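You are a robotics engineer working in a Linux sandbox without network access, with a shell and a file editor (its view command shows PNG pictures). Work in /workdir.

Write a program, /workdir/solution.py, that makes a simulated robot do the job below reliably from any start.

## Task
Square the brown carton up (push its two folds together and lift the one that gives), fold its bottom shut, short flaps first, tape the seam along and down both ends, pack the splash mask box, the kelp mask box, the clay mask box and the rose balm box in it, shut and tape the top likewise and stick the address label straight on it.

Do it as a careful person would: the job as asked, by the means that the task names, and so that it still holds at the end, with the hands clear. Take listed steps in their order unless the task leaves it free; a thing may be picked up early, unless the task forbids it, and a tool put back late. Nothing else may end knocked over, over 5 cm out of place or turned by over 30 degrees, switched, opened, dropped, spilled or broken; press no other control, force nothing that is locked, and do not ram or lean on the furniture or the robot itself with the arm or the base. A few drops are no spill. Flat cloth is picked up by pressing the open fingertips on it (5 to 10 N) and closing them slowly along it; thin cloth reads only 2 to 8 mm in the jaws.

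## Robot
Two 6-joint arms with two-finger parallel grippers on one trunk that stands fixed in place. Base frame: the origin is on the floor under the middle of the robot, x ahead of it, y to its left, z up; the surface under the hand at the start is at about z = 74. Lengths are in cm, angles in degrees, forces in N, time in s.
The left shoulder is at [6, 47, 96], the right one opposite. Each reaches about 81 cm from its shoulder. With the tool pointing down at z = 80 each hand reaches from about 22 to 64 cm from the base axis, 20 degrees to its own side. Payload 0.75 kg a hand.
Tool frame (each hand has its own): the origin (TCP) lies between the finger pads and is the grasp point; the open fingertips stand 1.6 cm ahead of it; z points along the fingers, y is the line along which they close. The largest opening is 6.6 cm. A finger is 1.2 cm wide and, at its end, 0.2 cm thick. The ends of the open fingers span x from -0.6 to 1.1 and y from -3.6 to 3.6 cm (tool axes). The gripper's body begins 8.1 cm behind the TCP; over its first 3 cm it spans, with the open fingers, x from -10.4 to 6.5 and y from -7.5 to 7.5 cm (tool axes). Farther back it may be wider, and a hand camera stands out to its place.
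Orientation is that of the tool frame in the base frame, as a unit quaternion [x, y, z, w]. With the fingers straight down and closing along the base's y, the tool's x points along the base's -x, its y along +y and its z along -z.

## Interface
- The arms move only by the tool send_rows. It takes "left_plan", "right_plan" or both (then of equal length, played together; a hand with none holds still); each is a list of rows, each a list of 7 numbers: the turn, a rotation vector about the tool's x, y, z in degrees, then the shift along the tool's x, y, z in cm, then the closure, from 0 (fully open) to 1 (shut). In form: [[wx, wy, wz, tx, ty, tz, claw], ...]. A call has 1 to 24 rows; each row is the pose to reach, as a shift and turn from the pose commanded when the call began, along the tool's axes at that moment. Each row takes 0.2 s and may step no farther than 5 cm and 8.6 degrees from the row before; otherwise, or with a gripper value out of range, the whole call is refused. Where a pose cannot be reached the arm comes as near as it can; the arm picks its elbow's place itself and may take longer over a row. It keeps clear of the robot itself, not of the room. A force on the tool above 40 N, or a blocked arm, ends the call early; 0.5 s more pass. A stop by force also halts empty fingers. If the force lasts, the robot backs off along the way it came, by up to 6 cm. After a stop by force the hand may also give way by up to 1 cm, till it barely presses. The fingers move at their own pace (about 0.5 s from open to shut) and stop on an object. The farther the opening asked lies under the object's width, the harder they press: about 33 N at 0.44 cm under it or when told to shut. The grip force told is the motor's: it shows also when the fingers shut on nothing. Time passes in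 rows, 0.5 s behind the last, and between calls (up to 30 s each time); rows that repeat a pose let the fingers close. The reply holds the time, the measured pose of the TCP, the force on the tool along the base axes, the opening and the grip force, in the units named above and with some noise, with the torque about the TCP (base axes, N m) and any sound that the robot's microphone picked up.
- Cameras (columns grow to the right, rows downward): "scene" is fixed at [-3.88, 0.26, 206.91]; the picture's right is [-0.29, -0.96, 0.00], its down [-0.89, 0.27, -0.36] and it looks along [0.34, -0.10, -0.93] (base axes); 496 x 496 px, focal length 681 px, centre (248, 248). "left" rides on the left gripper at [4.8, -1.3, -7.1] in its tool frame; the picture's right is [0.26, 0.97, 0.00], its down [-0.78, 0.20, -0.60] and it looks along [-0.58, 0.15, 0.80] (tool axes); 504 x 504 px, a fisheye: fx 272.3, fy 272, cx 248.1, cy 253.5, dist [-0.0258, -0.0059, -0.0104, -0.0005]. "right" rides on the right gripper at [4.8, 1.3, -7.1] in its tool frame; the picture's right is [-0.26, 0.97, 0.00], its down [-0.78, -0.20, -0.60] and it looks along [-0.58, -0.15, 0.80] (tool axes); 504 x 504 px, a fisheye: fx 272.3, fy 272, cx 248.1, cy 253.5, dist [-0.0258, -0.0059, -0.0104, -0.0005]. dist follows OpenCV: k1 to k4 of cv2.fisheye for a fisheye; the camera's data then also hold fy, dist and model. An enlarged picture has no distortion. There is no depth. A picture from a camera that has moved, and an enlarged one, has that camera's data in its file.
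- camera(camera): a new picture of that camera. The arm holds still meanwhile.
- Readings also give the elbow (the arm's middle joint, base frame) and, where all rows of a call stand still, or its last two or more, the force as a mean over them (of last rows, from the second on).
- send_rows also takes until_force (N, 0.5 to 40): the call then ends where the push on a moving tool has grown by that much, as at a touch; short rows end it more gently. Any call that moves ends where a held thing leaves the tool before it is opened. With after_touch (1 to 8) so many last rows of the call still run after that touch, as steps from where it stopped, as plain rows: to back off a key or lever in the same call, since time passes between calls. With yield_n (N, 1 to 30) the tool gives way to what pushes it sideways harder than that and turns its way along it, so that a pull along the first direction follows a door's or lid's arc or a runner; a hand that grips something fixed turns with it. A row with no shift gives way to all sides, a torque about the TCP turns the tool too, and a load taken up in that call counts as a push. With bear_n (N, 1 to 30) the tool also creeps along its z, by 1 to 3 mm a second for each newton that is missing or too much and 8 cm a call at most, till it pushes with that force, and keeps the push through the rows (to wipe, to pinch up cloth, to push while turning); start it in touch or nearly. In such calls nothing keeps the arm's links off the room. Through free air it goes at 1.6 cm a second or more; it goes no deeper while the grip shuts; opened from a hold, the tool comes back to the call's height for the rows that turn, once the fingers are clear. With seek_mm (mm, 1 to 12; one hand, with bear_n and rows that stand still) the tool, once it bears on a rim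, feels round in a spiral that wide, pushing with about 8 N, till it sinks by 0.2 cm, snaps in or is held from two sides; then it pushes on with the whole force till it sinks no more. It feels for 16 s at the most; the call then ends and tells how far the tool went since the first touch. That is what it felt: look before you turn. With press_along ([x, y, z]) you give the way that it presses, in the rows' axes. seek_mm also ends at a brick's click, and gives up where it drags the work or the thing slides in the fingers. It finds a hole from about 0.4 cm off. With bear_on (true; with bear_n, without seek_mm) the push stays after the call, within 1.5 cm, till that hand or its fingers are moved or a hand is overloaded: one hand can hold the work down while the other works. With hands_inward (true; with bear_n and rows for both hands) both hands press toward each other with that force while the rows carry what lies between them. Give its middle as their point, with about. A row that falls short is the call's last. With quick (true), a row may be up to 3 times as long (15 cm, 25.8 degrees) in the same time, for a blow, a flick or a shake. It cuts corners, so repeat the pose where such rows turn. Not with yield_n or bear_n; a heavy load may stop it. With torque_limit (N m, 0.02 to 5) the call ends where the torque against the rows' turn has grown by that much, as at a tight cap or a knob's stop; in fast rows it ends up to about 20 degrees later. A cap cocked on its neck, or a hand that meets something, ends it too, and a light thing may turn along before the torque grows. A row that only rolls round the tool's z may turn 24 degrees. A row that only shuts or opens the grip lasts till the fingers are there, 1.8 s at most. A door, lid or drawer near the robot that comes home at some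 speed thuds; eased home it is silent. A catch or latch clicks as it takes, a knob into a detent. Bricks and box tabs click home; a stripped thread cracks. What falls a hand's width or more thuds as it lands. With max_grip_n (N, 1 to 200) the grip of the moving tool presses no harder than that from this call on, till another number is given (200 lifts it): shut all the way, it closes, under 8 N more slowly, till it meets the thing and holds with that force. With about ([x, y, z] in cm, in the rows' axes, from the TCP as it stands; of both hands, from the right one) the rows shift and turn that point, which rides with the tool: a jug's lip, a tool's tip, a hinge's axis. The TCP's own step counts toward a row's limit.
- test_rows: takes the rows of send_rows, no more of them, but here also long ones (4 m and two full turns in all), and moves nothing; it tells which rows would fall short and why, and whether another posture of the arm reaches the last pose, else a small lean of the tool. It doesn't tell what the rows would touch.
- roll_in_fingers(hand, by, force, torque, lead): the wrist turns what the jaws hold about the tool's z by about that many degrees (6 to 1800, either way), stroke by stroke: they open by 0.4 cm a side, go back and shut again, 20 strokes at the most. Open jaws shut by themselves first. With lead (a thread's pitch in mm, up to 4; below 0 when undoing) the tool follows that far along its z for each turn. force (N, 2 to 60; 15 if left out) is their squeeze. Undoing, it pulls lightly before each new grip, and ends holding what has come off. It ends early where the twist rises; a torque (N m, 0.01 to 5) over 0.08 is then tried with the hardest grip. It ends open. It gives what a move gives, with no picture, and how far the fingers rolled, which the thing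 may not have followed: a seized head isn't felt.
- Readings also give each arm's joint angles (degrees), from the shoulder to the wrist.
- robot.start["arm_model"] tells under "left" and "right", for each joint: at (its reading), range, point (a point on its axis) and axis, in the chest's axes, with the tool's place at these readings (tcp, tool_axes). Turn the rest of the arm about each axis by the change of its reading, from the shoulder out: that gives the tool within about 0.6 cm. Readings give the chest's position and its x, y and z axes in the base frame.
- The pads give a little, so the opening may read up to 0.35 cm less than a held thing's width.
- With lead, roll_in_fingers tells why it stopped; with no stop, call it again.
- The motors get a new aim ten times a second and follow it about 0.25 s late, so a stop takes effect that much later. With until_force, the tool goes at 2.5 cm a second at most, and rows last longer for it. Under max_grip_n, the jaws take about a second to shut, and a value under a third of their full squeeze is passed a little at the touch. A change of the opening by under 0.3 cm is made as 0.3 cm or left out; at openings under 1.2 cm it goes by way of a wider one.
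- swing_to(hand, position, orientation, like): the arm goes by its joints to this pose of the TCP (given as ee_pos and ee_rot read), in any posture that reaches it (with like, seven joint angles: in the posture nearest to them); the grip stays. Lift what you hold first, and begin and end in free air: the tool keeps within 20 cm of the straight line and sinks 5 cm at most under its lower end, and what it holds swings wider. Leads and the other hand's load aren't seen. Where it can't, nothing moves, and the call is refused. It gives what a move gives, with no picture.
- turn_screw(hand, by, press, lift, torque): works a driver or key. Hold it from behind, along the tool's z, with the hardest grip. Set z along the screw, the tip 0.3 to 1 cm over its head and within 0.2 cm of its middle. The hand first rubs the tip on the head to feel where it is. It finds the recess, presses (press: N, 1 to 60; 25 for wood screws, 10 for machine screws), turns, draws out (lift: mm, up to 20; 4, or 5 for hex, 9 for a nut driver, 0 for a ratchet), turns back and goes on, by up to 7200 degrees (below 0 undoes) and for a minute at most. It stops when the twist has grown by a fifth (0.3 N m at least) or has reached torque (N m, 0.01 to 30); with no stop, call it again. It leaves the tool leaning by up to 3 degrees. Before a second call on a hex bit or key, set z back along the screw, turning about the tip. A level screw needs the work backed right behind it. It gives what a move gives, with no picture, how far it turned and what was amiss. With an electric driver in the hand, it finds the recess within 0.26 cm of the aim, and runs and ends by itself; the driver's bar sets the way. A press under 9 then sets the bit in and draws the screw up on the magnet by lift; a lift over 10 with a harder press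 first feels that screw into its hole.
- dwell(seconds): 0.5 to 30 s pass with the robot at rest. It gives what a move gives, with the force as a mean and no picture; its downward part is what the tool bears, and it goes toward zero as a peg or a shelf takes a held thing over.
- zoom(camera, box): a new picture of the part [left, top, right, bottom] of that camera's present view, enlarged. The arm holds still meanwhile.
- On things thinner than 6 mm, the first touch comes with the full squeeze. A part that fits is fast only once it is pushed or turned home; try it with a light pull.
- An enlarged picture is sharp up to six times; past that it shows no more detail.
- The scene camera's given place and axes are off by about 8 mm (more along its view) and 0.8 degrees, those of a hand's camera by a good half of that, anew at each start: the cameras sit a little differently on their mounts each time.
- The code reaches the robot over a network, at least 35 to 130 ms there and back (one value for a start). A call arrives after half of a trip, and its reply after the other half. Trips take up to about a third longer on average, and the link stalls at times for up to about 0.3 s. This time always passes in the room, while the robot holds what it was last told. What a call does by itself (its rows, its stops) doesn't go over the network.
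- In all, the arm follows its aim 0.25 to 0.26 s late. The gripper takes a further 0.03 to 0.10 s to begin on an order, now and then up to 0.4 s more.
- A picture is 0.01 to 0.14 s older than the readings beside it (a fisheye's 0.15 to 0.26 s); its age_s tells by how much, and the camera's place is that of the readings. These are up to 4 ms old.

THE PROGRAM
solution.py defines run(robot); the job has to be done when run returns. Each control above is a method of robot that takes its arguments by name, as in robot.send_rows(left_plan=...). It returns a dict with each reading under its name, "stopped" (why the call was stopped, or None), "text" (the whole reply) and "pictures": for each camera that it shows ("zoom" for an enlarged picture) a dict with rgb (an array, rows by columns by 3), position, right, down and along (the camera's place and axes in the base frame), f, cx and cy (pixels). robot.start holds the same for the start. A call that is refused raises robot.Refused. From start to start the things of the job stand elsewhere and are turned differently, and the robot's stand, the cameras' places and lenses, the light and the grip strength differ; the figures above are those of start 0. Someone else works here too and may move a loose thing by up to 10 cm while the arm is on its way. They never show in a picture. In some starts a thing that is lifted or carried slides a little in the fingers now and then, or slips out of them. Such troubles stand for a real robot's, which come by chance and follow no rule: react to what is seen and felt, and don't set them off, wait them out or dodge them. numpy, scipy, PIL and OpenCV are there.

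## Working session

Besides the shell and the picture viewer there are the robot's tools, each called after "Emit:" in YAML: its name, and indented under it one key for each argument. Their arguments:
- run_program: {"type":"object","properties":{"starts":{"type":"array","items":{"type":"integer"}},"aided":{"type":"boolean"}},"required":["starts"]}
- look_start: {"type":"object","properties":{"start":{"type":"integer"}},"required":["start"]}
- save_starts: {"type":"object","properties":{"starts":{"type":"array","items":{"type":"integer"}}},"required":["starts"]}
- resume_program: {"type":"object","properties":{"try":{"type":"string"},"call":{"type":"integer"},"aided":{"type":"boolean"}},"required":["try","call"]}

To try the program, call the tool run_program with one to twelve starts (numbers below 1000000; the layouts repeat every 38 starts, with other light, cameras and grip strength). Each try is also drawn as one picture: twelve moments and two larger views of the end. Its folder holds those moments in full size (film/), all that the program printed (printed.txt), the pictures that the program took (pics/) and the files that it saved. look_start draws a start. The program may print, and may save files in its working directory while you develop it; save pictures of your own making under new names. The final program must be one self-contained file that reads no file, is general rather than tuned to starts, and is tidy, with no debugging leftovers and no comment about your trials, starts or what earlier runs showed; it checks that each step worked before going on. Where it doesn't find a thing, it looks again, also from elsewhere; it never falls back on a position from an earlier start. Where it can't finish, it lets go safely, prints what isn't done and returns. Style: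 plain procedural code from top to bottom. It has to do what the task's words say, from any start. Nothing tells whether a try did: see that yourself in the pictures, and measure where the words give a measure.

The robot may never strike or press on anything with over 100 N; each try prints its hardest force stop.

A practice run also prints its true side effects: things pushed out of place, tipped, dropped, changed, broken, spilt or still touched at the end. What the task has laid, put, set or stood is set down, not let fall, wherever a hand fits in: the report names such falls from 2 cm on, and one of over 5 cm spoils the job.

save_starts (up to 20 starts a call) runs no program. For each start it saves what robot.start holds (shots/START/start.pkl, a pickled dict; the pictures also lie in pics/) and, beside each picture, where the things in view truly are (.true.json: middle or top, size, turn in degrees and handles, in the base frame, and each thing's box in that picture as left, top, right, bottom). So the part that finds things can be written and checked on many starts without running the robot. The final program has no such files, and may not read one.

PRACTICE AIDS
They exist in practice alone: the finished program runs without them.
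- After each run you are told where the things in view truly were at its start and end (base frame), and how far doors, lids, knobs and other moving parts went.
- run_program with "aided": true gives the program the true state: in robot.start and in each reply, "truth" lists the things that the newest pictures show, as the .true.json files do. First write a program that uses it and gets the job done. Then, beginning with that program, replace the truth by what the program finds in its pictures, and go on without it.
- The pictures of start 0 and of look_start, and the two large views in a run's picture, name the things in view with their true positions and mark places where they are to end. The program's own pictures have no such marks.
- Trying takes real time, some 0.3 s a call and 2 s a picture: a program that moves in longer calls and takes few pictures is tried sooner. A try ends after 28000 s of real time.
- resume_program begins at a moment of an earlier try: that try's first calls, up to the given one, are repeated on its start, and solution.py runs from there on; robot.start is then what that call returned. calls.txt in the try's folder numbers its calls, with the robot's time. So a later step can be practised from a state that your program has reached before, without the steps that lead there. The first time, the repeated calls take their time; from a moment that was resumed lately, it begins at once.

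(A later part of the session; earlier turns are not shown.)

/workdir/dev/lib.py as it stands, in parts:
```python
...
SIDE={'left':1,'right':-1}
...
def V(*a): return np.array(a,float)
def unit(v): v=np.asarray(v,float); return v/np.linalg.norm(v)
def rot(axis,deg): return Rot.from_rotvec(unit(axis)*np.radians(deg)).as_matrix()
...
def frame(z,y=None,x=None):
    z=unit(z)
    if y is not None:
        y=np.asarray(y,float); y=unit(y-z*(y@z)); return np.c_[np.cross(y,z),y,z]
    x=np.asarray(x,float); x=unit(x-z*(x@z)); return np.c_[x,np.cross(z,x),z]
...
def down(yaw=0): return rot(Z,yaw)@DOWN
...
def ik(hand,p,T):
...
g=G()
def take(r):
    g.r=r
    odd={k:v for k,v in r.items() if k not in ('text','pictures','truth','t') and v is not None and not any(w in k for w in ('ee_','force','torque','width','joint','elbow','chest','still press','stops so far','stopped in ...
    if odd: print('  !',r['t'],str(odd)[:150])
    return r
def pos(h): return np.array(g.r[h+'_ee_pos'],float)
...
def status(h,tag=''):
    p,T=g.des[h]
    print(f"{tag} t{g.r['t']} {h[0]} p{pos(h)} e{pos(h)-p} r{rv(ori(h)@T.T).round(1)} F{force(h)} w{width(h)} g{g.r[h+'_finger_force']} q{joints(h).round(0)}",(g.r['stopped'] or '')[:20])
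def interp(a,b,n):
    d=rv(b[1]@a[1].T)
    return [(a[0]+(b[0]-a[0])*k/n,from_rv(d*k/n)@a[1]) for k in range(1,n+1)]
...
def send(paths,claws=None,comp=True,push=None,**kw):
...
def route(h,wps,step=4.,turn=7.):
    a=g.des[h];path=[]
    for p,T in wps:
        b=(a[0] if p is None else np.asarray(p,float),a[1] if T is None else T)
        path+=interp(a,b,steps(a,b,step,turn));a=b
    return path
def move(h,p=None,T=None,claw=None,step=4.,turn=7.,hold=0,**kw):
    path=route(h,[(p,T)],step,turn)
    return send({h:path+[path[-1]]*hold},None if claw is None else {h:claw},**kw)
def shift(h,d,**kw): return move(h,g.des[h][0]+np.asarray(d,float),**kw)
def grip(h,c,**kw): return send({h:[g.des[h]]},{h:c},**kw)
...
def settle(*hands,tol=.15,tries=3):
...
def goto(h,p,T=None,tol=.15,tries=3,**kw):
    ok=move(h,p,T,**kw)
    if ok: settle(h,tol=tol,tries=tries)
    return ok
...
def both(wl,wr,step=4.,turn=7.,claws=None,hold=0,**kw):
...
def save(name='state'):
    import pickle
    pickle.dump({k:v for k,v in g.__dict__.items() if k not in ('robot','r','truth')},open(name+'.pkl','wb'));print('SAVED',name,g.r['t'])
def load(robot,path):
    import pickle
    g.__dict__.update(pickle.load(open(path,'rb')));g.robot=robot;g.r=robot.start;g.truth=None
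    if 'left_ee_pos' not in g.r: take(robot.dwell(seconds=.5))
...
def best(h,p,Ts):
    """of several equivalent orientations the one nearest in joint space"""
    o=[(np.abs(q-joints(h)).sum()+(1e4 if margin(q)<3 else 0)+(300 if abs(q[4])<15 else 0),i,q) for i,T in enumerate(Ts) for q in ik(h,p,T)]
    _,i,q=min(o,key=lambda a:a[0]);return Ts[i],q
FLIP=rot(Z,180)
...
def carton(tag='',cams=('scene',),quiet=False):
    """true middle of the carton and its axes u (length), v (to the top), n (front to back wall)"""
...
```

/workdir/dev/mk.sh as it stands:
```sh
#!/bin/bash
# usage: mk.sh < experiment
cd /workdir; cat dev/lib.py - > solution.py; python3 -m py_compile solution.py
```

Emit:
resume_program:
  try: "048_start24"
  call: 114
  aided: true

```text
start 24: the program ran to its end; ended at 193 s after 30 calls; force stops 0; side effects: none; picture: runs/050_start24/film.png
truly, at the start (base frame, cm): brown carton middle [46.2, -3.3, 74.2], turned -90.0 degrees; splash mask box middle [47.6, 17.2, 76.3], turned 78.0 degrees; brown carton inside top [41.2, -3.3, 81.8], turned -90.0 degrees; kelp mask box middle [65.0, 14.0, 75.8], turned 129.0 degrees; clay mask box middle [46.6, 33.3, 76.3], turned -170.0 degrees; rose balm box middle [32.3, 23.3, 75.6], turned 86.0 degrees; address label middle [57.7, 27.8, 81.5], turned -90.0 degrees; brown carton front bottom flap middle [36.8, -3.3, 74.2], turned to 0.0 degrees (shut 90.0, open 0.0); brown carton back bottom flap middle [36.8, -18.2, 75.1], turned to 0.0 degrees (shut 90.0, open 0.0); brown carton left bottom flap middle [37.2, 0.3, 74.8], turned to 0.0 degrees (shut 90.0, open 0.0); brown carton back wall middle [46.2, -18.2, 75.1], turned to 178.0 degrees (shut 90.0, open 0.0); brown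 carton left wall middle [46.2, 0.3, 74.8], turned to 2.0 degrees (shut 90.0, open 0.0); label feeder middle [60.3, 27.7, 77.7], turned -90.0 degrees; small pink bowl middle [38.2, 51.7, 75.8], turned -90.0 degrees; brown carton front top flap middle [55.6, -3.3, 74.2], turned to 0.0 degrees (shut 90.0, open 0.0); brown carton left top flap middle [55.2, 0.3, 74.8], turned to 0.0 degrees (shut 90.0, open 0.0)
truly, at the end (base frame, cm): brown carton middle [33.2, -2.0, 87.1], turned -93.0 degrees; splash mask box middle [40.8, 29.9, 76.3], turned 90.0 degrees; brown carton inside top [40.9, -2.4, 92.1], turned -93.0 degrees; kelp mask box middle [65.0, 14.0, 75.8], turned 129.0 degrees; clay mask box middle [47.7, 33.6, 76.3], turned -163.0 degrees; rose balm box middle [32.3, 23.3, 75.6], turned 86.0 degrees; address label middle [57.7, 27.8, 81.5], turned -90.0 degrees; brown carton right bottom flap middle [40.6, -10.5, 94.0], turned to 64.8 degrees (shut 90.0, open 0.0); brown carton left bottom flap middle [41.1, 4.9, 93.8], turned to 66.8 degrees (shut 90.0, open 0.0); brown carton left wall middle [41.5, 8.4, 87.1], turned to 87.4 degrees (shut 90.0, open 0.0); brown carton right wall middle [40.2, -13.9, 87.1], turned to 87.4 degrees (shut 90.0, open 0.0); brown carton back bottom flap middle [48.6, -3.5, 96.5], turned to -1.1 degrees (shut 90.0, open 0.0); brown carton front bottom flap middle [33.1, -2.0, 96.5], turned to -1.5 degrees (shut 90.0, open 0.0); brown carton back wall middle [48.5, -3.5, 87.1], turned to 92.6 degrees (shut 90.0, open 0.0); brown carton left top flap middle [41.5, 8.4, 78.2], turned to 0.0 degrees (shut 90.0, open 0.0); brown carton right top flap middle [40.2, -13.9, 78.2], turned to -0.0 degrees (shut 90.0, open 0.0)
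truly, parts that move: brown carton front bottom flap turns from 90 (shut) to 0 (open) degrees: 0 at the start, -1.6 to 0.2 on the way, -1.5 at the end; brown carton back bottom flap turns from 90 (shut) to 0 (open) degrees: 0 at the start, -1.5 to 0 on the way, -1.1 at the end; brown carton left bottom flap turns from 90 (shut) to 0 (open) degrees: 0 at the start, -0.9 to 127.3 on the way, 66.8 at the end; brown carton back wall turns from 90 (shut) to 0 (open) degrees: 178 at the start, 92 to 178 on the way, 92.6 at the end; brown carton left wall turns from 90 (shut) to 0 (open) degrees: 2 at the start, 2 to 88 on the way, 87.4 at the end; brown carton front top flap turns from 90 (shut) to 0 (open) degrees: 0 at the start, 0 to 0 on the way, 0 at the end; brown carton left top flap turns from 90 (shut) to 0 (open) degrees: 0 at the start, 0 to 0 on the way, 0 at the end; brown carton right bottom flap turns from 90 (shut) to 0 (open) degrees: -0.9 at the start, -0.9 to 121 on the way, 64.8 at the end
 q[ 44.  32.  62.  12.  74. 130.] 
 t148.4 r p[41.38 -9.89 97.05] e[ 0.63 -0.49  0.17] r[-0.1 -0.6 -0.6] F[-1.2 -5.8  2.8] w0.0 g23.0 q[ 42.  23.  76.  12.  68. -47.] 
at60 148.4 mid [41.1 -2.8 87.1] u [-0.05 -1.   -0.  ] v [ 0. -0. -1.] th 86.8 bf=0 bk=0 bl=55 br=56 tl=0 tr=0 
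rest 150.6 mid [40.4 -2.9 87.1] u [-0.04 -1.    0.  ] v [-0. -0. -1.] th 85.1 bf=0 bk=-1 bl=26 br=27 tl=0 tr=0 
 t154.2 l p[42.02  4.6  94.81] e[ 0.45 -0.28  0.88] r[-1.2 -1.1  0. ] F[ 1.9 -2.   6.9] w0.0 g23.9 q[ 45.  33.  65.  13.  70. 128.] 
 t154.2 r p[40.74 -8.88 94.8 ] e[-0.01  0.52  0.72] r[ 1.2 -0.7  0.2] F[1.7 1.3 8.3] w0.0 g23.6 q[ 43.  24.  80.  13.  63. -49.] 
at92 154.2 mid [40.6 -2.9 87.1] u [-0.05 -1.    0.  ] v [-0.  0. -1.] th 87.4 bf=-2 bk=-2 bl=84 br=84 tl=0 tr=0 
rest 156.5 mid [40.6 -2.9 87.1] u [-0.04 -1.   -0.  ] v [ 0. -0. -1.] th 86.6 bf=-2 bk=-2 bl=42 br=42 tl=0 tr=0 
 t160.1 l p[41.61  5.31 93.36] e[-0.03 -0.78  0.78] r[-1.6 -1.  -0.3] F[ 1.  -3.4  5.7] w0.0 g23.2 q[ 45.  32.  70.  14.  66. 127.] 
 t160.1 r p[40.49 -9.67 93.98] e[-0.19  0.94  1.25] r[ 1.5 -1.2  1.1] F[-2.   0.9 14.3] w0.0 g22.8 q[ 43.  23.  83.  14.  61. -51.] 
at115 160.1 mid [40.6 -2.8 87.1] u [-0.05 -1.   -0.  ] v [-0.  0. -1.] th 87.4 bf=-2 bk=-1 bl=106 br=95 tl=0 tr=0 
rest 162.2 mid [40.7 -2.8 87.1] u [-0.04 -1.   -0.  ] v [ 0. -0. -1.] th 86.8 bf=-2 bk=-1 bl=55 br=49 tl=0 tr=0 
 t166.4 l p[41.46  6.33 93.41] e[-0.25 -1.    1.25] r[-1.9 -1.2 -0.7] F[ 2.7 -4.6  5.8] w0.0 g23.4 q[ 44.  30.  73.  15.  65. 125.] 
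 t166.4 r p[ 40.34 -10.79  93.26] e[-0.27  1.06  0.95] r[ 1.7 -1.   0.9] F[-0.9  3.1 11.3] w0.0 g23.3 q[ 42.  22.  87.  15.  59. -52.] 
at135 166.4 mid [40.6 -2.7 87.1] u [-0.05 -1.   -0.  ] v [ 0. -0. -1.] th 87.4 bf=-2 bk=-1 bl=110 br=114 tl=0 tr=0 
rest 169.2 mid [40.8 -2.8 87.1] u [-0.05 -1.   -0.  ] v [ 0. -0. -1.] th 87.2 bf=-2 bk=-1 bl=59 br=59 tl=0 tr=0 
 t173.3 l p[41.25  6.94 92.88] e[-0.52 -1.34  1.24] r[-2.2 -1.4 -0.8] F[ 2.4 -6.1  6. ] w0.0 g22.9 q[ 44.  29.  76.  15.  63. 124.] 
 t173.3 r p[ 40.15 -11.51  93.23] e[-0.41  1.29  1.45] r[ 2.2 -1.4  0.9] F[1.7 5.8 7.1] w0.0 g23.1 q[ 41.  20.  89.  15.  57. -54.] 
at160 173.3 mid [40.5 -2.8 87.1] u [-0.05 -1.   -0.  ] v [ 0. -0. -1.] th 87.4 bf=-2 bk=-1 bl=127 br=121 tl=0 tr=0 
rest 176.1 mid [40.8 -2.8 87.1] u [-0.06 -1.   -0.  ] v [-0.  0. -1.] th 87.4 bf=-2 bk=-1 bl=67 br=65 tl=0 tr=0 
rest15 191.9 mid [40.8 -2.8 87.1] u [-0.06 -1.   -0.  ] v [-0.  0. -1.] th 87.4 bf=-2 bk=-1 bl=67 br=65 tl=0 tr=0 
SAVED state 193.0
```

```bash
cd /workdir
tail -1 runs/050_start24/calls.txt; dev/mk.sh <<'E'
def run(robot):
    load(robot,'/workdir/runs/050_start24/state.pkl')
    move('left',V(36,26,106),down(0))
    mid,M=carton('start');u=unit(M[:,0]*V(1,1,0));n=np.cross(Z,u)
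    h='right';p=mid-n*7.6+Z*10.8+u*1
    T=best(h,p,[frame(-Z-u*.3,y=n),frame(-Z-u*.3,y=-n)])[0]
    move(h,pos(h)+Z*3,claw=0);goto(h,p-T[:,2]*5,T);goto(h,p);grip(h,1);status(h)
    c2=V(41,-9,mid[2]);a=150-(np.degrees(np.arctan2(-u[1],-u[0])))
    send({h:route(h,[(mid+(c2-mid)*k/8+rot(Z,a*k/8)@(p-mid)+Z*.2,rot(Z,a*k/8)@T) for k in range(1,9)],step=1.5,turn=4)});status(h)
    carton('turned');grip(h,0);shift(h,Z*5);grip(h,1)
    mid,M=carton('free');d=unit(-M[:,0]*V(1,1,0));n=np.cross(d,Z)
    save('turned')
    T={'left':frame(-Z-d*.55-n*.15,y=n),'right':frame(-Z+n*.45,y=n)}
    def tip(h,a,r,o=.4):
        i=-SIDE[h]*n;H=mid-i*7.6+Z*5.55;c,s=np.cos(np.radians(a)),np.sin(np.radians(a))
        return H+r*(Z*c+i*s)+o*(Z*s-i*c)-T[h][:,2]*1.6-T[h][:,0]*.25,T[h]
    for h in SIDE:
        T[h]=best(h,tip(h,0,9,3)[0],[T[h],T[h]@FLIP])[0];print(h,T[h][:,0],[q.round(0) for q in ik(h,*tip(h,0,5.5,2))])
    def go(seq,**kw): both(*[[tip(h,*s) for s in seq] for h in SIDE],**kw)
    go([(0,10,4),(0,5.5,2)]);settle('left','right')
    for a0,a1 in ((0,30),(30,60),(60,90),(90,105),(105,115)):
        go([(a,np.interp(a,[50,90],[5.5,4.2])) for a in np.linspace(a0,a1,4)],step=.7,hold=1)
        for h in SIDE: status(h)
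        carton(f'at{a1}')
    save('pressed')
    go([(a,np.interp(a,[50,90],[5.5,4.2])) for a in np.linspace(105,10,7)],step=2)
    carton('rest')
    go([(0,10,4)])
    save()
E
```

```text
144 193.0 s send_rows
```

Emit:
resume_program:
  try: "050_start24"
  call: 144
  aided: true

```text
start 24: the program ran to its end; ended at 238 s after 34 calls; force stops 2, the hardest at 46 N; side effects: order carton front bottom is still touched; picture: runs/051_start24/film.png
truly, at the start (base frame, cm): brown carton middle [46.2, -3.3, 74.2], turned -90.0 degrees; splash mask box middle [47.6, 17.2, 76.3], turned 78.0 degrees; brown carton inside top [41.2, -3.3, 81.8], turned -90.0 degrees; kelp mask box middle [65.0, 14.0, 75.8], turned 129.0 degrees; clay mask box middle [46.6, 33.3, 76.3], turned -170.0 degrees; rose balm box middle [32.3, 23.3, 75.6], turned 86.0 degrees; address label middle [57.7, 27.8, 81.5], turned -90.0 degrees; brown carton front bottom flap middle [36.8, -3.3, 74.2], turned to 0.0 degrees (shut 90.0, open 0.0); brown carton back bottom flap middle [36.8, -18.2, 75.1], turned to 0.0 degrees (shut 90.0, open 0.0); brown carton left bottom flap middle [37.2, 0.3, 74.8], turned to 0.0 degrees (shut 90.0, open 0.0); brown carton back wall middle [46.2, -18.2, 75.1], turned to 178.0 degrees (shut 90.0, open 0.0); brown carton left wall middle [46.2, 0.3, 74.8], turned to 2.0 degrees (shut 90.0, open 0.0); label feeder middle [60.3, 27.7, 77.7], turned -90.0 degrees; small pink bowl middle [38.2, 51.7, 75.8], turned -90.0 degrees; brown carton front top flap middle [55.6, -3.3, 74.2], turned to 0.0 degrees (shut 90.0, open 0.0); brown carton left top flap middle [55.2, 0.3, 74.8], turned to 0.0 degrees (shut 90.0, open 0.0)
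truly, at the end (base frame, cm): brown carton middle [31.9, -21.8, 92.6], turned -34.0 degrees; splash mask box middle [40.8, 29.9, 76.3], turned 90.0 degrees; brown carton inside top [36.9, -14.3, 94.4], turned -34.0 degrees; kelp mask box middle [65.0, 14.0, 75.8], turned 129.0 degrees; clay mask box middle [47.7, 33.6, 76.3], turned -163.0 degrees; rose balm box middle [32.3, 23.3, 75.6], turned 86.0 degrees; address label middle [57.7, 27.8, 81.5], turned -90.0 degrees; brown carton front bottom flap middle [33.9, -19.1, 101.3], turned to -1.3 degrees (shut 90.0, open 0.0); brown carton back bottom flap middle [42.2, -7.5, 95.8], turned to 1.1 degrees (shut 90.0, open 0.0); brown carton left bottom flap middle [31.1, -9.9, 96.2], turned to 66.8 degrees (shut 90.0, open 0.0); brown carton right bottom flap middle [44.0, -18.2, 95.9], turned to 64.7 degrees (shut 90.0, open 0.0); brown carton left wall middle [26.8, -9.7, 90.0], turned to 87.6 degrees (shut 90.0, open 0.0); brown carton right wall middle [45.4, -22.1, 89.6], turned to 87.6 degrees (shut 90.0, open 0.0); brown carton back wall middle [40.3, -10.1, 87.0], turned to 92.4 degrees (shut 90.0, open 0.0); brown carton front top flap middle [29.9, -24.5, 83.8], turned to -0.5 degrees (shut 90.0, open 0.0); brown carton left top flap middle [24.8, -12.3, 81.6], turned to 0.0 degrees (shut 90.0, open 0.0)
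truly, parts that move: brown carton front bottom flap turns from 90 (shut) to 0 (open) degrees: 0 at the start, -1.6 to 6.4 on the way, -1.3 at the end; brown carton back bottom flap turns from 90 (shut) to 0 (open) degrees: 0 at the start, -1.5 to 6.3 on the way, 1.1 at the end; brown carton left bottom flap turns from 90 (shut) to 0 (open) degrees: 0 at the start, -0.9 to 127.3 on the way, 66.8 at the end; brown carton back wall turns from 90 (shut) to 0 (open) degrees: 178 at the start, 90 to 178 on the way, 92.4 at the end; brown carton left wall turns from 90 (shut) to 0 (open) degrees: 2 at the start, 2 to 90 on the way, 87.6 at the end; brown carton front top flap turns from 90 (shut) to 0 (open) degrees: 0 at the start, -3.9 to 0.9 on the way, -0.5 at the end; brown carton left top flap turns from 90 (shut) to 0 (open) degrees: 0 at the start, 0 to 0 on the way, 0 at the end; brown carton right bottom flap turns from 90 (shut) to 0 (open) degrees: -0.9 at the start, -0.9 to 121 on the way, 64.7 at the end
 ] v [ 0.  0. -1.] th 89.9 bf=6 bk=6 bl=67 br=65 tf=-4 tk=3 
  ! 223.7 {'stopped': 'stopped in row 8 (left hand): the arm was blocked; the commanded pose is now the measured one'}
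 t223.7 l p[49.24 -0.11 99.8 ] e[0. 0. 0.] r[ 0.9 -4.1  6.8] F[ 3.5 -2.   2.5] w0.0 g23.4 q[50. 40. 48. -9. 62. 24.] stopped in row 8 (le
 t223.7 r p[ 38.97 -13.81  99.2 ] e[0. 0. 0.] r[ 0.3 -1.  -2. ] F[-0.7 -2.1  4.2] w0.0 g24.7 q[  43.    7.   98.    6.   50. -106.] stopped in row 8 (le
at60 223.7 mid [44.  -7.9 87.1] u [ 0.78 -0.63 -0.  ] v [-0. -0. -1.] th 89.7 bf=6 bk=6 bl=67 br=65 tf=-3 tk=7 
  ! 227.4 {'stopped': 'stopped in row 15 (left hand): the arm was blocked; the commanded pose is now the measured one'}
 t227.4 l p[49.31  0.48 99.74] e[0. 0. 0.] r[ 0.7 -3.   7.8] F[0.5 1.1 2.1] w0.0 g23.6 q[49. 39. 49. -8. 62. 24.] stopped in row 15 (l
 t227.4 r p[ 39.28 -13.43  99.18] e[0. 0. 0.] r[ 1.3 -1.5 -2. ] F[-1.1 -0.9  3.9] w0.0 g24.8 q[  43.    7.   98.    6.   49. -106.] stopped in row 15 (l
at90 227.4 mid [44.2 -7.3 87.1] u [ 0.8  -0.61 -0.  ] v [ 0.  0. -1.] th 89.7 bf=6 bk=6 bl=67 br=65 tf=-4 tk=4 
  ! 231.2 {'stopped': 'stopped in row 15 (left hand): the arm was blocked; the commanded pose is now the measured one'}
 t231.2 l p[50.39  1.09 99.29] e[0. 0. 0.] r[-1.4 -4.1  7. ] F[ 2.9 -1.9  2.5] w0.0 g23.2 q[48. 37. 53. -7. 56. 22.] stopped in row 15 (l
 t231.2 r p[ 39.84 -12.85  99.15] e[0. 0. 0.] r[ 3.5 -3.5 -2.1] F[-2.  -3.1  4.8] w0.0 g25.0 q[  43.    7.   99.    7.   45. -107.] stopped in row 15 (l
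at105 231.2 mid [44.7 -6.7 87.1] u [ 0.8 -0.6 -0. ] v [-0. -0. -1.] th 89.9 bf=6 bk=6 bl=67 br=65 tf=-3 tk=8 
  ! 234.9 {'stopped': 'stopped in row 15 (right hand): the force on the tool passed its limit at 43 N (the readings are from after the stop); the commanded pose
 t234.9 l p[50.73  1.72 99.19] e[0. 0. 0.] r[-1.1 -4.2  6.6] F[-0.9  2.  -0.2] w0.0 g23.3 q[47. 37. 54. -6. 56. 21.] stopped in row 15 (r
 t234.9 r p[ 40.14 -12.34  99.14] e[0. 0. 0.] r[ 4.1 -3.9 -1.4] F[-2.3 -3.   3.4] w0.0 g25.0 q[  43.    8.   98.    8.   44. -108.] stopped in row 15 (r
at115 234.9 mid [44.9 -6.  87.1] u [ 0.81 -0.58 -0.  ] v [-0. -0. -1.] th 89.8 bf=6 bk=5 bl=67 br=65 tf=-4 tk=5 
SAVED pressed 234.9
  ! 237.0 {'stopped': 'stopped in row 7 (right hand): the force on the tool passed its limit at 46 N (the readings are from after the stop); the commanded pose 
rest 237.0 mid [44.8 -5.9 87.1] u [ 0.82 -0.57  0.  ] v [ 0.  0. -1.] th 90.0 bf=6 bk=5 bl=67 br=65 tf=-3 tk=3 
SAVED state 238.3
```

```bash
cd /workdir
head -8 runs/051_start24/printed.txt; dev/mk.sh <<'E'
def run(robot):
    load(robot,'/workdir/runs/050_start24/state.pkl')
    mid,M=carton('start');u=unit(M[:,0]*V(1,1,0));n=np.cross(Z,u)
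    T={h:g.des[h][1] for h in SIDE}
    def tip(h,a,r,o=.3):
        i=SIDE[h]*u;H=mid-i*11.2+Z*5.2;c,s=np.cos(np.radians(a)),np.sin(np.radians(a))
        return H+r*(Z*c+i*s)+o*(Z*s-i*c)-T[h][:,2]*1.6-T[h][:,0]*.25,T[h]
    def go(seq,**kw): both(*[[tip(h,*s) for s in seq] for h in SIDE],**kw)
    go([(40,8,2)])
    def down_(): go([(60,5),(90,4),(120,3),(160,2.4)],step=1,hold=1)
    def up(): go([(120,3),(90,4),(50,5.5),(40,6)],step=2)
    down_();carton('down');take(robot.dwell(seconds=30));carton('held30');up();carton('rest')
    for k in range(4): down_();up()
    carton('cycled')
    for h,s in SIDE.items(): T[h]=best(h,tip(h,90,4)[0],[frame(-Z-s*u*.05,y=n),frame(-Z-s*u*.05,y=-n)])[0]
    go([(60,5),(90,4),(120,3.5)],step=1)
    for a,r in ((140,3.5),(160,3.5),(180,3.5),(200,3.7)):
        go([(a,r)],step=.6,hold=1)
        for h in SIDE: status(h)
        carton(f'at{a}')
        if g.r['stopped']: break
    go([(150,3.5)],step=1);up();carton('rest')
    save()
E
```

```text
start 196.2 mid [40.9 -2.7 87.1] u [-0.06 -1.    0.  ] v [ 0. -0. -1.] th 87.4 bf=-2 bk=-1 bl=67 br=65 tk=1 tr=0 
 t206.7 r p[33.19 -3.38 98.44] e[-0.02 -0.06  0.52] r[ 0.  -0.6  0.3] F[ 0.6 -0.1 -0.1] w0.25 g30.0 q[ 55.  22.  76.   9.  68. -35.] 
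 t210.5 r p[ 38.23 -16.24  98.43] e[ 0.16 -0.16  0.31] r[ 0.3 -0.2 -0. ] F[-2.1 -0.4 -0.4] w0.25 g30.2 q[  37.   22.   76.   16.   89. -114.] 
turned 210.5 mid [40.7 -9.1 87.7] u [ 0.85 -0.53 -0.04] v [-0.04  0.01 -1.  ] th 87.4 bf=0 bk=-1 bl=67 br=65 tf=1 tr=0 
free 214.2 mid [40.5 -9.1 87.1] u [ 0.85 -0.53  0.  ] v [-0. -0. -1.] th 87.4 bf=0 bk=-1 bl=67 br=64 tf=1 tr=0 
SAVED turned 214.2
left [-0.74  0.47 -0.48] [array([51., 34., 57., -2., 59., 17.]), array([  51.,   34.,   57.,  178.,  -59., -163.])]
right [ 0.85 -0.53  0.  ] [array([  43.,   -3.,  109.,    8.,   51., -109.]), array([  43.,   -3.,  109., -172.,  -51.,   71.])]
```

Emit:
resume_program:
  try: "050_start24"
  call: 144
  aided: true

```text
start 24: the program ran to its end; ended at 260 s after 29 calls; force stops 0; side effects: order carton left bottom is still touched; picture: runs/052_start24/film.png
truly, at the start (base frame, cm): brown carton middle [46.2, -3.3, 74.2], turned -90.0 degrees; splash mask box middle [47.6, 17.2, 76.3], turned 78.0 degrees; brown carton inside top [41.2, -3.3, 81.8], turned -90.0 degrees; kelp mask box middle [65.0, 14.0, 75.8], turned 129.0 degrees; clay mask box middle [46.6, 33.3, 76.3], turned -170.0 degrees; rose balm box middle [32.3, 23.3, 75.6], turned 86.0 degrees; address label middle [57.7, 27.8, 81.5], turned -90.0 degrees; brown carton front bottom flap middle [36.8, -3.3, 74.2], turned to 0.0 degrees (shut 90.0, open 0.0); brown carton back bottom flap middle [36.8, -18.2, 75.1], turned to 0.0 degrees (shut 90.0, open 0.0); brown carton left bottom flap middle [37.2, 0.3, 74.8], turned to 0.0 degrees (shut 90.0, open 0.0); brown carton back wall middle [46.2, -18.2, 75.1], turned to 178.0 degrees (shut 90.0, open 0.0); brown carton left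 wall middle [46.2, 0.3, 74.8], turned to 2.0 degrees (shut 90.0, open 0.0); label feeder middle [60.3, 27.7, 77.7], turned -90.0 degrees; small pink bowl middle [38.2, 51.7, 75.8], turned -90.0 degrees; brown carton front top flap middle [55.6, -3.3, 74.2], turned to 0.0 degrees (shut 90.0, open 0.0); brown carton left top flap middle [55.2, 0.3, 74.8], turned to 0.0 degrees (shut 90.0, open 0.0)
truly, at the end (base frame, cm): brown carton middle [33.6, -2.3, 87.1], turned -99.0 degrees; splash mask box middle [40.8, 29.9, 76.3], turned 90.0 degrees; brown carton inside top [41.2, -3.4, 92.1], turned -99.0 degrees; kelp mask box middle [65.0, 14.0, 75.8], turned 129.0 degrees; clay mask box middle [47.7, 33.6, 76.3], turned -163.0 degrees; rose balm box middle [32.3, 23.3, 75.6], turned 86.0 degrees; address label middle [57.7, 27.8, 81.5], turned -90.0 degrees; brown carton left bottom flap middle [42.1, 3.7, 93.4], turned to 74.2 degrees (shut 90.0, open 0.0); brown carton right bottom flap middle [40.2, -11.1, 93.0], turned to 79.1 degrees (shut 90.0, open 0.0); brown carton left wall middle [42.8, 7.3, 87.1], turned to 87.8 degrees (shut 90.0, open 0.0); brown carton right wall middle [39.5, -14.8, 87.1], turned to 87.8 degrees (shut 90.0, open 0.0); brown carton back bottom flap middle [48.8, -5.1, 96.5], turned to -1.2 degrees (shut 90.0, open 0.0); brown carton front bottom flap middle [33.7, -2.3, 96.5], turned to 1.4 degrees (shut 90.0, open 0.0); brown carton back wall middle [48.7, -5.1, 87.1], turned to 92.2 degrees (shut 90.0, open 0.0); brown carton left top flap middle [42.8, 7.3, 78.2], turned to -0.0 degrees (shut 90.0, open 0.0); brown carton right top flap middle [39.5, -14.8, 78.2], turned to -0.0 degrees (shut 90.0, open 0.0)
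truly, parts that move: brown carton front bottom flap turns from 90 (shut) to 0 (open) degrees: 0 at the start, -7.6 to 1.4 on the way, 1.4 at the end; brown carton back bottom flap turns from 90 (shut) to 0 (open) degrees: 0 at the start, -5.2 to 0.3 on the way, -1.2 at the end; brown carton left bottom flap turns from 90 (shut) to 0 (open) degrees: 0 at the start, 0 to 106 on the way, 74.2 at the end; brown carton back wall turns from 90 (shut) to 0 (open) degrees: 178 at the start, 92.2 to 178 on the way, 92.2 at the end; brown carton left wall turns from 90 (shut) to 0 (open) degrees: 2 at the start, 2 to 87.8 on the way, 87.8 at the end; brown carton front top flap turns from 90 (shut) to 0 (open) degrees: 0 at the start, -3.5 to 7.9 on the way, -1.2 at the end; brown carton left top flap turns from 90 (shut) to 0 (open) degrees: 0 at the start, 0 to 0 on the way, -0 at the end; brown carton right bottom flap turns from 90 (shut) to 0 (open) degrees: 64.8 at the start, 64.8 to 132.8 on the way, 79.1 at the end
start 193.0 mid [40.9 -2.7 87.1] u [-0.06 -1.    0.  ] v [ 0. -0. -1.] th 87.4 bf=-2 bk=-1 bl=67 br=65 tk=1 tr=0 
down 197.6 mid [40.4 -2.8 87.1] u [-0.06 -1.    0.  ] v [ 0. -0. -1.] th 87.3 bf=-2 bk=-2 bl=104 br=126 tf=4 tr=0 
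held30 228.4 mid [40.4 -2.8 87.1] u [-0.06 -1.    0.  ] v [ 0. -0. -1.] th 87.3 bf=-2 bk=-2 bl=104 br=128 tf=3 tr=0 
rest 230.2 mid [40.9 -3.2 87.1] u [-0.06 -1.    0.  ] v [-0. -0. -1.] th 87.5 bf=0 bk=-1 bl=67 br=78 tf=0 tr=0 
cycled 248.2 mid [41.3 -3.6 87.1] u [-0.09 -1.    0.  ] v [-0. -0. -1.] th 87.5 bf=-1 bk=-2 bl=67 br=79 tf=-1 tr=0 
 t252.1 l p[40.79  4.58 93.62] e[-0.57 -1.55  2.17] r[-3.1 -1.6 -0.5] F[  4.5 -12.9  15. ] w0.0 g23.4 q[ 51.  42.  50.  -1.  87. 137.] 
 t252.1 r p[40.13 -9.83 93.1 ] e[-0.25  1.3   1.68] r[ 2.2 -2.1  1.5] F[ 1.1  8.8 10.1] w0.0 g23.2 q[ 48.  31.  69.  -2.  79. -40.] 
at140 252.1 mid [40.6 -3.5 87.1] u [-0.09 -1.    0.  ] v [ 0. -0. -1.] th 87.4 bf=-4 bk=0 bl=102 br=107 tk=-1 tr=0 
 t253.8 l p[39.94  4.54 93.57] e[-1.47 -2.59  2.82] r[-4.2 -1.9 -1.2] F[  3.7 -19.6  18.8] w0.0 g23.3 q[ 52.  39.  54.  -1.  84. 137.] 
 t253.8 r p[39.53 -9.87 93.03] e[-0.8   2.25  2.31] r[ 3.3 -2.5  2.6] F[-1.  11.1 12.9] w0.0 g23.8 q[ 49.  30.  72.  -2.  76. -40.] 
at160 253.8 mid [40.1 -3.5 87.1] u [-0.1 -1.   0. ] v [ 0.01 -0.   -1.  ] th 87.4 bf=-7 bk=0 bl=102 br=108 tf=7 tk=-2 tr=0 
 t255.3 l p[39.66  5.12 93.58] e[-1.82 -3.18  3.15] r[-4.8 -2.2 -2.4] F[  0.  -14.5  17.9] w0.0 g23.7 q[ 51.  37.  59.  -1.  81. 136.] 
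 t255.3 r p[ 39.34 -10.73  92.9 ] e[-0.92  2.57  2.49] r[ 3.2 -3.1  3.7] F[ 1.7 10.8 13.2] w0.0 g23.4 q[ 48.  28.  76.  -2.  74. -42.] 
at180 255.3 mid [39.6 -3.4 87.1] u [-0.14 -0.99 -0.  ] v [ 0. -0. -1.] th 87.3 bf=-8 bk=-3 bl=102 br=116 tf=8 tk=-1 tr=0 
 t256.9 l p[39.69  5.78 93.68] e[-1.86 -3.81  3.33] r[-5.4 -2.9 -3.4] F[  1.1 -15.7  16.2] w0.0 g23.6 q[ 51.  35.  62.  -1.  79. 134.] 
 t256.9 r p[ 39.24 -11.63  92.9 ] e[-0.95  2.95  2.57] r[ 3.6 -3.5  4. ] F[ 3.1 14.1 13.6] w0.0 g22.8 q[ 48.  26.  79.  -2.  72. -43.] 
at200 256.9 mid [39.6 -3.4 87.1] u [-0.14 -0.99 -0.  ] v [ 0. -0. -1.] th 87.3 bf=-2 bk=-3 bl=102 br=127 tf=8 tk=-1 tr=0 
  ! 259.7 {'right hand out of reach, approached as far as the arm can': 'row 3 (row 3: the arm would meet the other arm; short by 1.8 cm and 1.0 degrees)'}
rest 259.7 mid [41.2 -3.7 87.1] u [-0.15 -0.99  0.  ] v [ 0. -0. -1.] th 87.8 bf=1 bk=-1 bl=74 br=79 tk=2 tr=0 
SAVED state 259.7
```

```bash
cd /workdir
dev/mk.sh <<'E'
def run(robot):
    load(robot,'/workdir/runs/050_start24/state.pkl')
    mid,M=carton('start');u=unit(M[:,0]*V(1,1,0));n=np.cross(Z,u)
    T={h:frame(-Z+n*.45+s*u*.17,y=-u) for h,s in SIDE.items()}
    def tip(h,a,r,o=.3):
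        i=SIDE[h]*u;H=mid-i*11.2+Z*5.2+n*3.5;c,s=np.cos(np.radians(a)),np.sin(np.radians(a))
        return H+r*(Z*c+i*s)+o*(Z*s-i*c)-T[h][:,2]*1.6-T[h][:,0]*.25,T[h]
    def go(seq,**kw): both(*[[tip(h,*s) for s in seq] for h in SIDE],**kw)
    go([(0,10,4),(25,9,0),(55,6)]);settle('left','right')
    def up(): go([(120,4.5),(90,5),(50,5.5),(30,7)],step=2)
    go([(90,5),(120,4.7)],step=1)
    for a,r in ((135,4.6),(150,4.6),(165,4.7),(175,5)):
        go([(a,r)],step=.6,hold=1)
        for h in SIDE: status(h)
        carton(f'at{a}')
        if g.r['stopped']: break
    go([(160,4.7)],step=.6)
    for t in (10,30,60):
        for k in range(max(1,t//30)): take(robot.dwell(seconds=min(t,30)))
        carton('held');up();carton('rest')
        if t<60: go([(90,5),(120,4.7),(160,4.7)],step=1)
    go([(0,10,4)]);take(robot.dwell(seconds=30));carton('rest30')
    save()
E
```

```text
(no output)
```

Emit:
resume_program:
  try: "050_start24"
  call: 144
  aided: true

```text
start 24: the program ran to its end; ended at 358 s after 33 calls; force stops 0; side effects: none; picture: runs/053_start24/film.png
truly, at the start (base frame, cm): brown carton middle [46.2, -3.3, 74.2], turned -90.0 degrees; splash mask box middle [47.6, 17.2, 76.3], turned 78.0 degrees; brown carton inside top [41.2, -3.3, 81.8], turned -90.0 degrees; kelp mask box middle [65.0, 14.0, 75.8], turned 129.0 degrees; clay mask box middle [46.6, 33.3, 76.3], turned -170.0 degrees; rose balm box middle [32.3, 23.3, 75.6], turned 86.0 degrees; address label middle [57.7, 27.8, 81.5], turned -90.0 degrees; brown carton front bottom flap middle [36.8, -3.3, 74.2], turned to 0.0 degrees (shut 90.0, open 0.0); brown carton back bottom flap middle [36.8, -18.2, 75.1], turned to 0.0 degrees (shut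 90.0, open 0.0); brown carton left bottom flap middle [37.2, 0.3, 74.8], turned to 0.0 degrees (shut 90.0, open 0.0); brown carton back wall middle [46.2, -18.2, 75.1], turned to 178.0 degrees (shut 90.0, open 0.0); brown carton left wall middle [46.2, 0.3, 74.8], turned to 2.0 degrees (shut 90.0, open 0.0); label feeder middle [60.3, 27.7, 77.7], turned -90.0 degrees; small pink bowl middle [38.2, 51.7, 75.8], turned -90.0 degrees; brown carton front top flap middle [55.6, -3.3, 74.2], turned to 0.0 degrees (shut 90.0, open 0.0); brown carton left top flap middle [55.2, 0.3, 74.8], turned to 0.0 degrees (shut 90.0, open 0.0)
truly, at the end (base frame, cm): brown carton middle [32.7, -2.6, 87.1], turned -93.0 degrees; splash mask box middle [40.8, 29.9, 76.3], turned 90.0 degrees; brown carton inside top [40.4, -3.1, 92.1], turned -93.0 degrees; kelp mask box middle [65.0, 14.0, 75.8], turned 129.0 degrees; clay mask box middle [47.7, 33.6, 76.3], turned -163.0 degrees; rose balm box middle [32.3, 23.3, 75.6], turned 86.0 degrees; address label middle [57.7, 27.8, 81.5], turned -90.0 degrees; brown carton right bottom flap middle [40.0, -10.8, 92.6], turned to 85.4 degrees (shut 90.0, open 0.0); brown carton left bottom flap middle [40.6, 4.0, 92.6], turned to 86.4 degrees (shut 90.0, open 0.0); brown carton back bottom flap middle [48.0, -4.2, 96.5], turned to -0.9 degrees (shut 90.0, open 0.0); brown carton right wall middle [39.7, -14.6, 87.1], turned to 87.4 degrees (shut 90.0, open 0.0); brown carton left wall middle [41.0, 7.7, 87.1], turned to 87.4 degrees (shut 90.0, open 0.0); brown carton front bottom flap middle [32.6, -2.6, 96.5], turned to -1.3 degrees (shut 90.0, open 0.0); brown carton back wall middle [48.0, -4.2, 87.1], turned to 92.6 degrees (shut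 90.0, open 0.0); brown carton right top flap middle [39.6, -14.6, 78.2], turned to -0.0 degrees (shut 90.0, open 0.0); brown carton left top flap middle [41.0, 7.7, 78.2], turned to -0.0 degrees (shut 90.0, open 0.0)
truly, parts that move: brown carton front bottom flap turns from 90 (shut) to 0 (open) degrees: 0 at the start, -1.5 to 0 on the way, -1.3 at the end; brown carton back bottom flap turns from 90 (shut) to 0 (open) degrees: 0 at the start, -1.1 to 0 on the way, -0.9 at the end; brown carton left bottom flap turns from 90 (shut) to 0 (open) degrees: 0 at the start, 0 to 142.7 on the way, 86.4 at the end; brown carton back wall turns from 90 (shut) to 0 (open) degrees: 178 at the start, 92.6 to 178 on the way, 92.6 at the end; brown carton left wall turns from 90 (shut) to 0 (open) degrees: 2 at the start, 2 to 87.4 on the way, 87.4 at the end; brown carton front top flap turns from 90 (shut) to 0 (open) degrees: 0 at the start, 0 to 3.4 on the way, 1.3 at the end; brown carton left top flap turns from 90 (shut) to 0 (open) degrees: 0 at the start, 0 to 0 on the way, -0 at the end; brown carton right bottom flap turns from 90 (shut) to 0 (open) degrees: 64.8 at the start, 64.8 to 142.1 on the way, 85.4 at the end
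start 193.0 mid [40.9 -2.7 87.1] u [-0.06 -1.    0.  ] v [ 0. -0. -1.] th 87.4 bf=-2 bk=-1 bl=67 br=65 tk=1 tr=0 
 t203.6 l p[44.25  4.55 91.36] e[-0.13 -0.5   0.53] r[-0.5 -0.2 -0. ] F[ 2.3 -4.5  1.6] w0.0 g23.2 q[ 52.  31.  77. -15.  50.  55.] 
 t203.6 r p[ 43.27 -10.49  91.08] e[-0.21  0.4   0.25] r[ 0.6 -0.4  0.5] F[1.1 3.8 3. ] w0.0 g22.5 q[ 49.  23.  92. -19.  44.  61.] 
at135 203.6 mid [40.8 -2.8 87.1] u [-0.05 -1.    0.  ] v [ 0. -0. -1.] th 87.4 bf=-2 bk=-1 bl=125 br=139 tk=1 tr=0 
 t205.1 l p[43.97  5.2  90.42] e[-0.46 -0.75  0.39] r[-0.9 -0.2 -0.4] F[ 1.8 -5.9  0.7] w0.0 g23.6 q[ 52.  30.  80. -15.  47.  54.] 
 t205.1 r p[ 43.11 -10.97  90.92] e[-0.32  0.82  0.89] r[ 1.1 -1.1  0.8] F[2.9 6.5 3. ] w0.0 g23.0 q[ 49.  22.  94. -20.  42.  62.] 
at150 205.1 mid [40.6 -3.  87.2] u [-0.05 -1.   -0.  ] v [ 0.  0. -1.] th 86.1 bf=-1 bk=-1 bl=140 br=142 tk=0 tr=0 
 t206.7 l p[43.56  5.37 90.3 ] e[-0.93 -1.63  0.89] r[-1.9 -0.6 -1.3] F[  1.8 -12.1   2.3] w0.0 g23.7 q[ 52.  29.  83. -15.  44.  54.] 
 t206.7 r p[ 42.76 -10.97  90.99] e[-0.61  1.87  1.58] r[ 2.4 -1.7  1.6] F[ 2.5 13.3  5.1] w0.0 g22.9 q[ 49.  20.  96. -19.  40.  62.] 
at165 206.7 mid [40.2 -3.  87.1] u [-0.04 -1.   -0.  ] v [ 0.  0. -1.] th 85.9 bf=-1 bk=-1 bl=142 br=141 tk=-1 tr=0 
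 t208.0 l p[43.28  5.3  90.35] e[-1.25 -2.47  1.44] r[-2.8 -1.2 -2. ] F[  2.7 -16.7   4. ] w0.0 g22.8 q[ 52.  28.  84. -15.  42.  54.] 
 t208.0 r p[ 42.43 -10.87  91.05] e[-0.9   2.74  2.14] r[ 3.3 -2.2  2.5] F[ 3.9 17.9  7.4] w0.0 g23.1 q[ 49.  20.  98. -19.  38.  61.] 
at175 208.0 mid [40.  -3.  87.1] u [-0.04 -1.    0.  ] v [ 0. -0. -1.] th 85.9 bf=-1 bk=-1 bl=142 br=141 tk=-2 tr=0 
held 220.0 mid [40.3 -3.  87.1] u [-0.04 -1.    0.  ] v [ 0. -0. -1.] th 85.9 bf=-1 bk=-1 bl=143 br=141 tk=0 tr=0 
rest 222.4 mid [40.6 -3.2 87.1] u [-0.06 -1.    0.  ] v [ 0. -0. -1.] th 87.4 bf=-1 bk=-1 bl=90 br=94 tf=1 tk=1 tr=0 
held 256.5 mid [40.3 -3.3 87.1] u [-0.06 -1.    0.  ] v [ 0. -0. -1.] th 86.6 bf=-1 bk=-1 bl=142 br=141 tk=-1 tr=0 
rest 258.9 mid [40.5 -3.4 87.1] u [-0.06 -1.    0.  ] v [-0. -0. -1.] th 87.4 bf=-1 bk=-1 bl=93 br=94 tf=1 tk=1 tr=0 
held 323.7 mid [40.1 -3.4 87.1] u [-0.05 -1.    0.  ] v [ 0. -0. -1.] th 86.7 bf=-1 bk=-1 bl=142 br=142 tk=-1 tr=0 
rest 326.1 mid [40.3 -3.4 87.1] u [-0.06 -1.    0.  ] v [ 0. -0. -1.] th 87.4 bf=-1 bk=-1 bl=86 br=85 tf=1 tk=1 tr=0 
rest30 358.0 mid [40.3 -3.4 87.1] u [-0.06 -1.    0.  ] v [ 0. -0. -1.] th 87.4 bf=-1 bk=-1 bl=86 br=85 tk=1 tr=0 
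SAVED state 358.0
```

```bash
cd /workdir
tail -1 runs/053_start24/calls.txt; dev/mk.sh <<'E'
def run(robot):
    load(robot,'/workdir/runs/053_start24/state.pkl')
    both([(V(36,26,106),down(0))],[(V(36,-20,106),down(0))])
    mid,M=carton('start');u=unit(M[:,0]*V(1,1,0));n=np.cross(Z,u)
    h='right';p=mid-n*7.6+Z*10.8+u*1
    T=best(h,p,[frame(-Z-u*.3,y=n),frame(-Z-u*.3,y=-n)])[0]
    grip(h,0);goto(h,p-T[:,2]*5,T);goto(h,p);grip(h,1)
    c2=V(41,-9,mid[2]);a=152-(np.degrees(np.arctan2(-u[1],-u[0])))
    send({h:route(h,[(mid+(c2-mid)*k/8+rot(Z,a*k/8)@(p-mid)-Z*.1,rot(Z,a*k/8)@T) for k in range(1,9)],step=1.5,turn=4)})
    grip(h,0);shift(h,Z*5);grip(h,1)
    mid,M=carton('free');d=unit(-M[:,0]*V(1,1,0));n=np.cross(d,Z)
    save('turned')
    T={'left':frame(-Z-d*.55-n*.15,y=n),'right':frame(-Z+n*.45,y=n)}
    def tip(h,a,r,o=.4):
        i=-SIDE[h]*n;H=mid-i*7.6+Z*5.55;c,s=np.cos(np.radians(a)),np.sin(np.radians(a))
        return H+r*(Z*c+i*s)+o*(Z*s-i*c)-T[h][:,2]*1.6-T[h][:,0]*.25,T[h]
    for h in SIDE:
        T[h]=best(h,tip(h,0,9,3)[0],[T[h],T[h]@FLIP])[0]
    def go(seq,**kw): return both(*[[tip(h,*s) for s in seq] for h in SIDE],**kw)
    go([(0,10,4),(0,5.5,2)]);settle('left','right')
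    for a0,a1 in ((0,30),(30,60),(60,90),(90,105),(105,115)):
        ok=go([(a,np.interp(a,[50,90],[5.5,4.2])) for a in np.linspace(a0,a1,4)],step=.7,hold=1)
        for h in SIDE: status(h)
        carton(f'at{a1}')
        if not ok or g.ang.get('bf',90)<a1-45: return
    save('pressed')
    take(robot.dwell(seconds=20))
    go([(a,np.interp(a,[50,90],[5.5,4.2])) for a in np.linspace(105,10,7)],step=2)
    carton('rest')
    go([(0,10,4)])
    save()
E
```

```text
177 358.2 s camera
```

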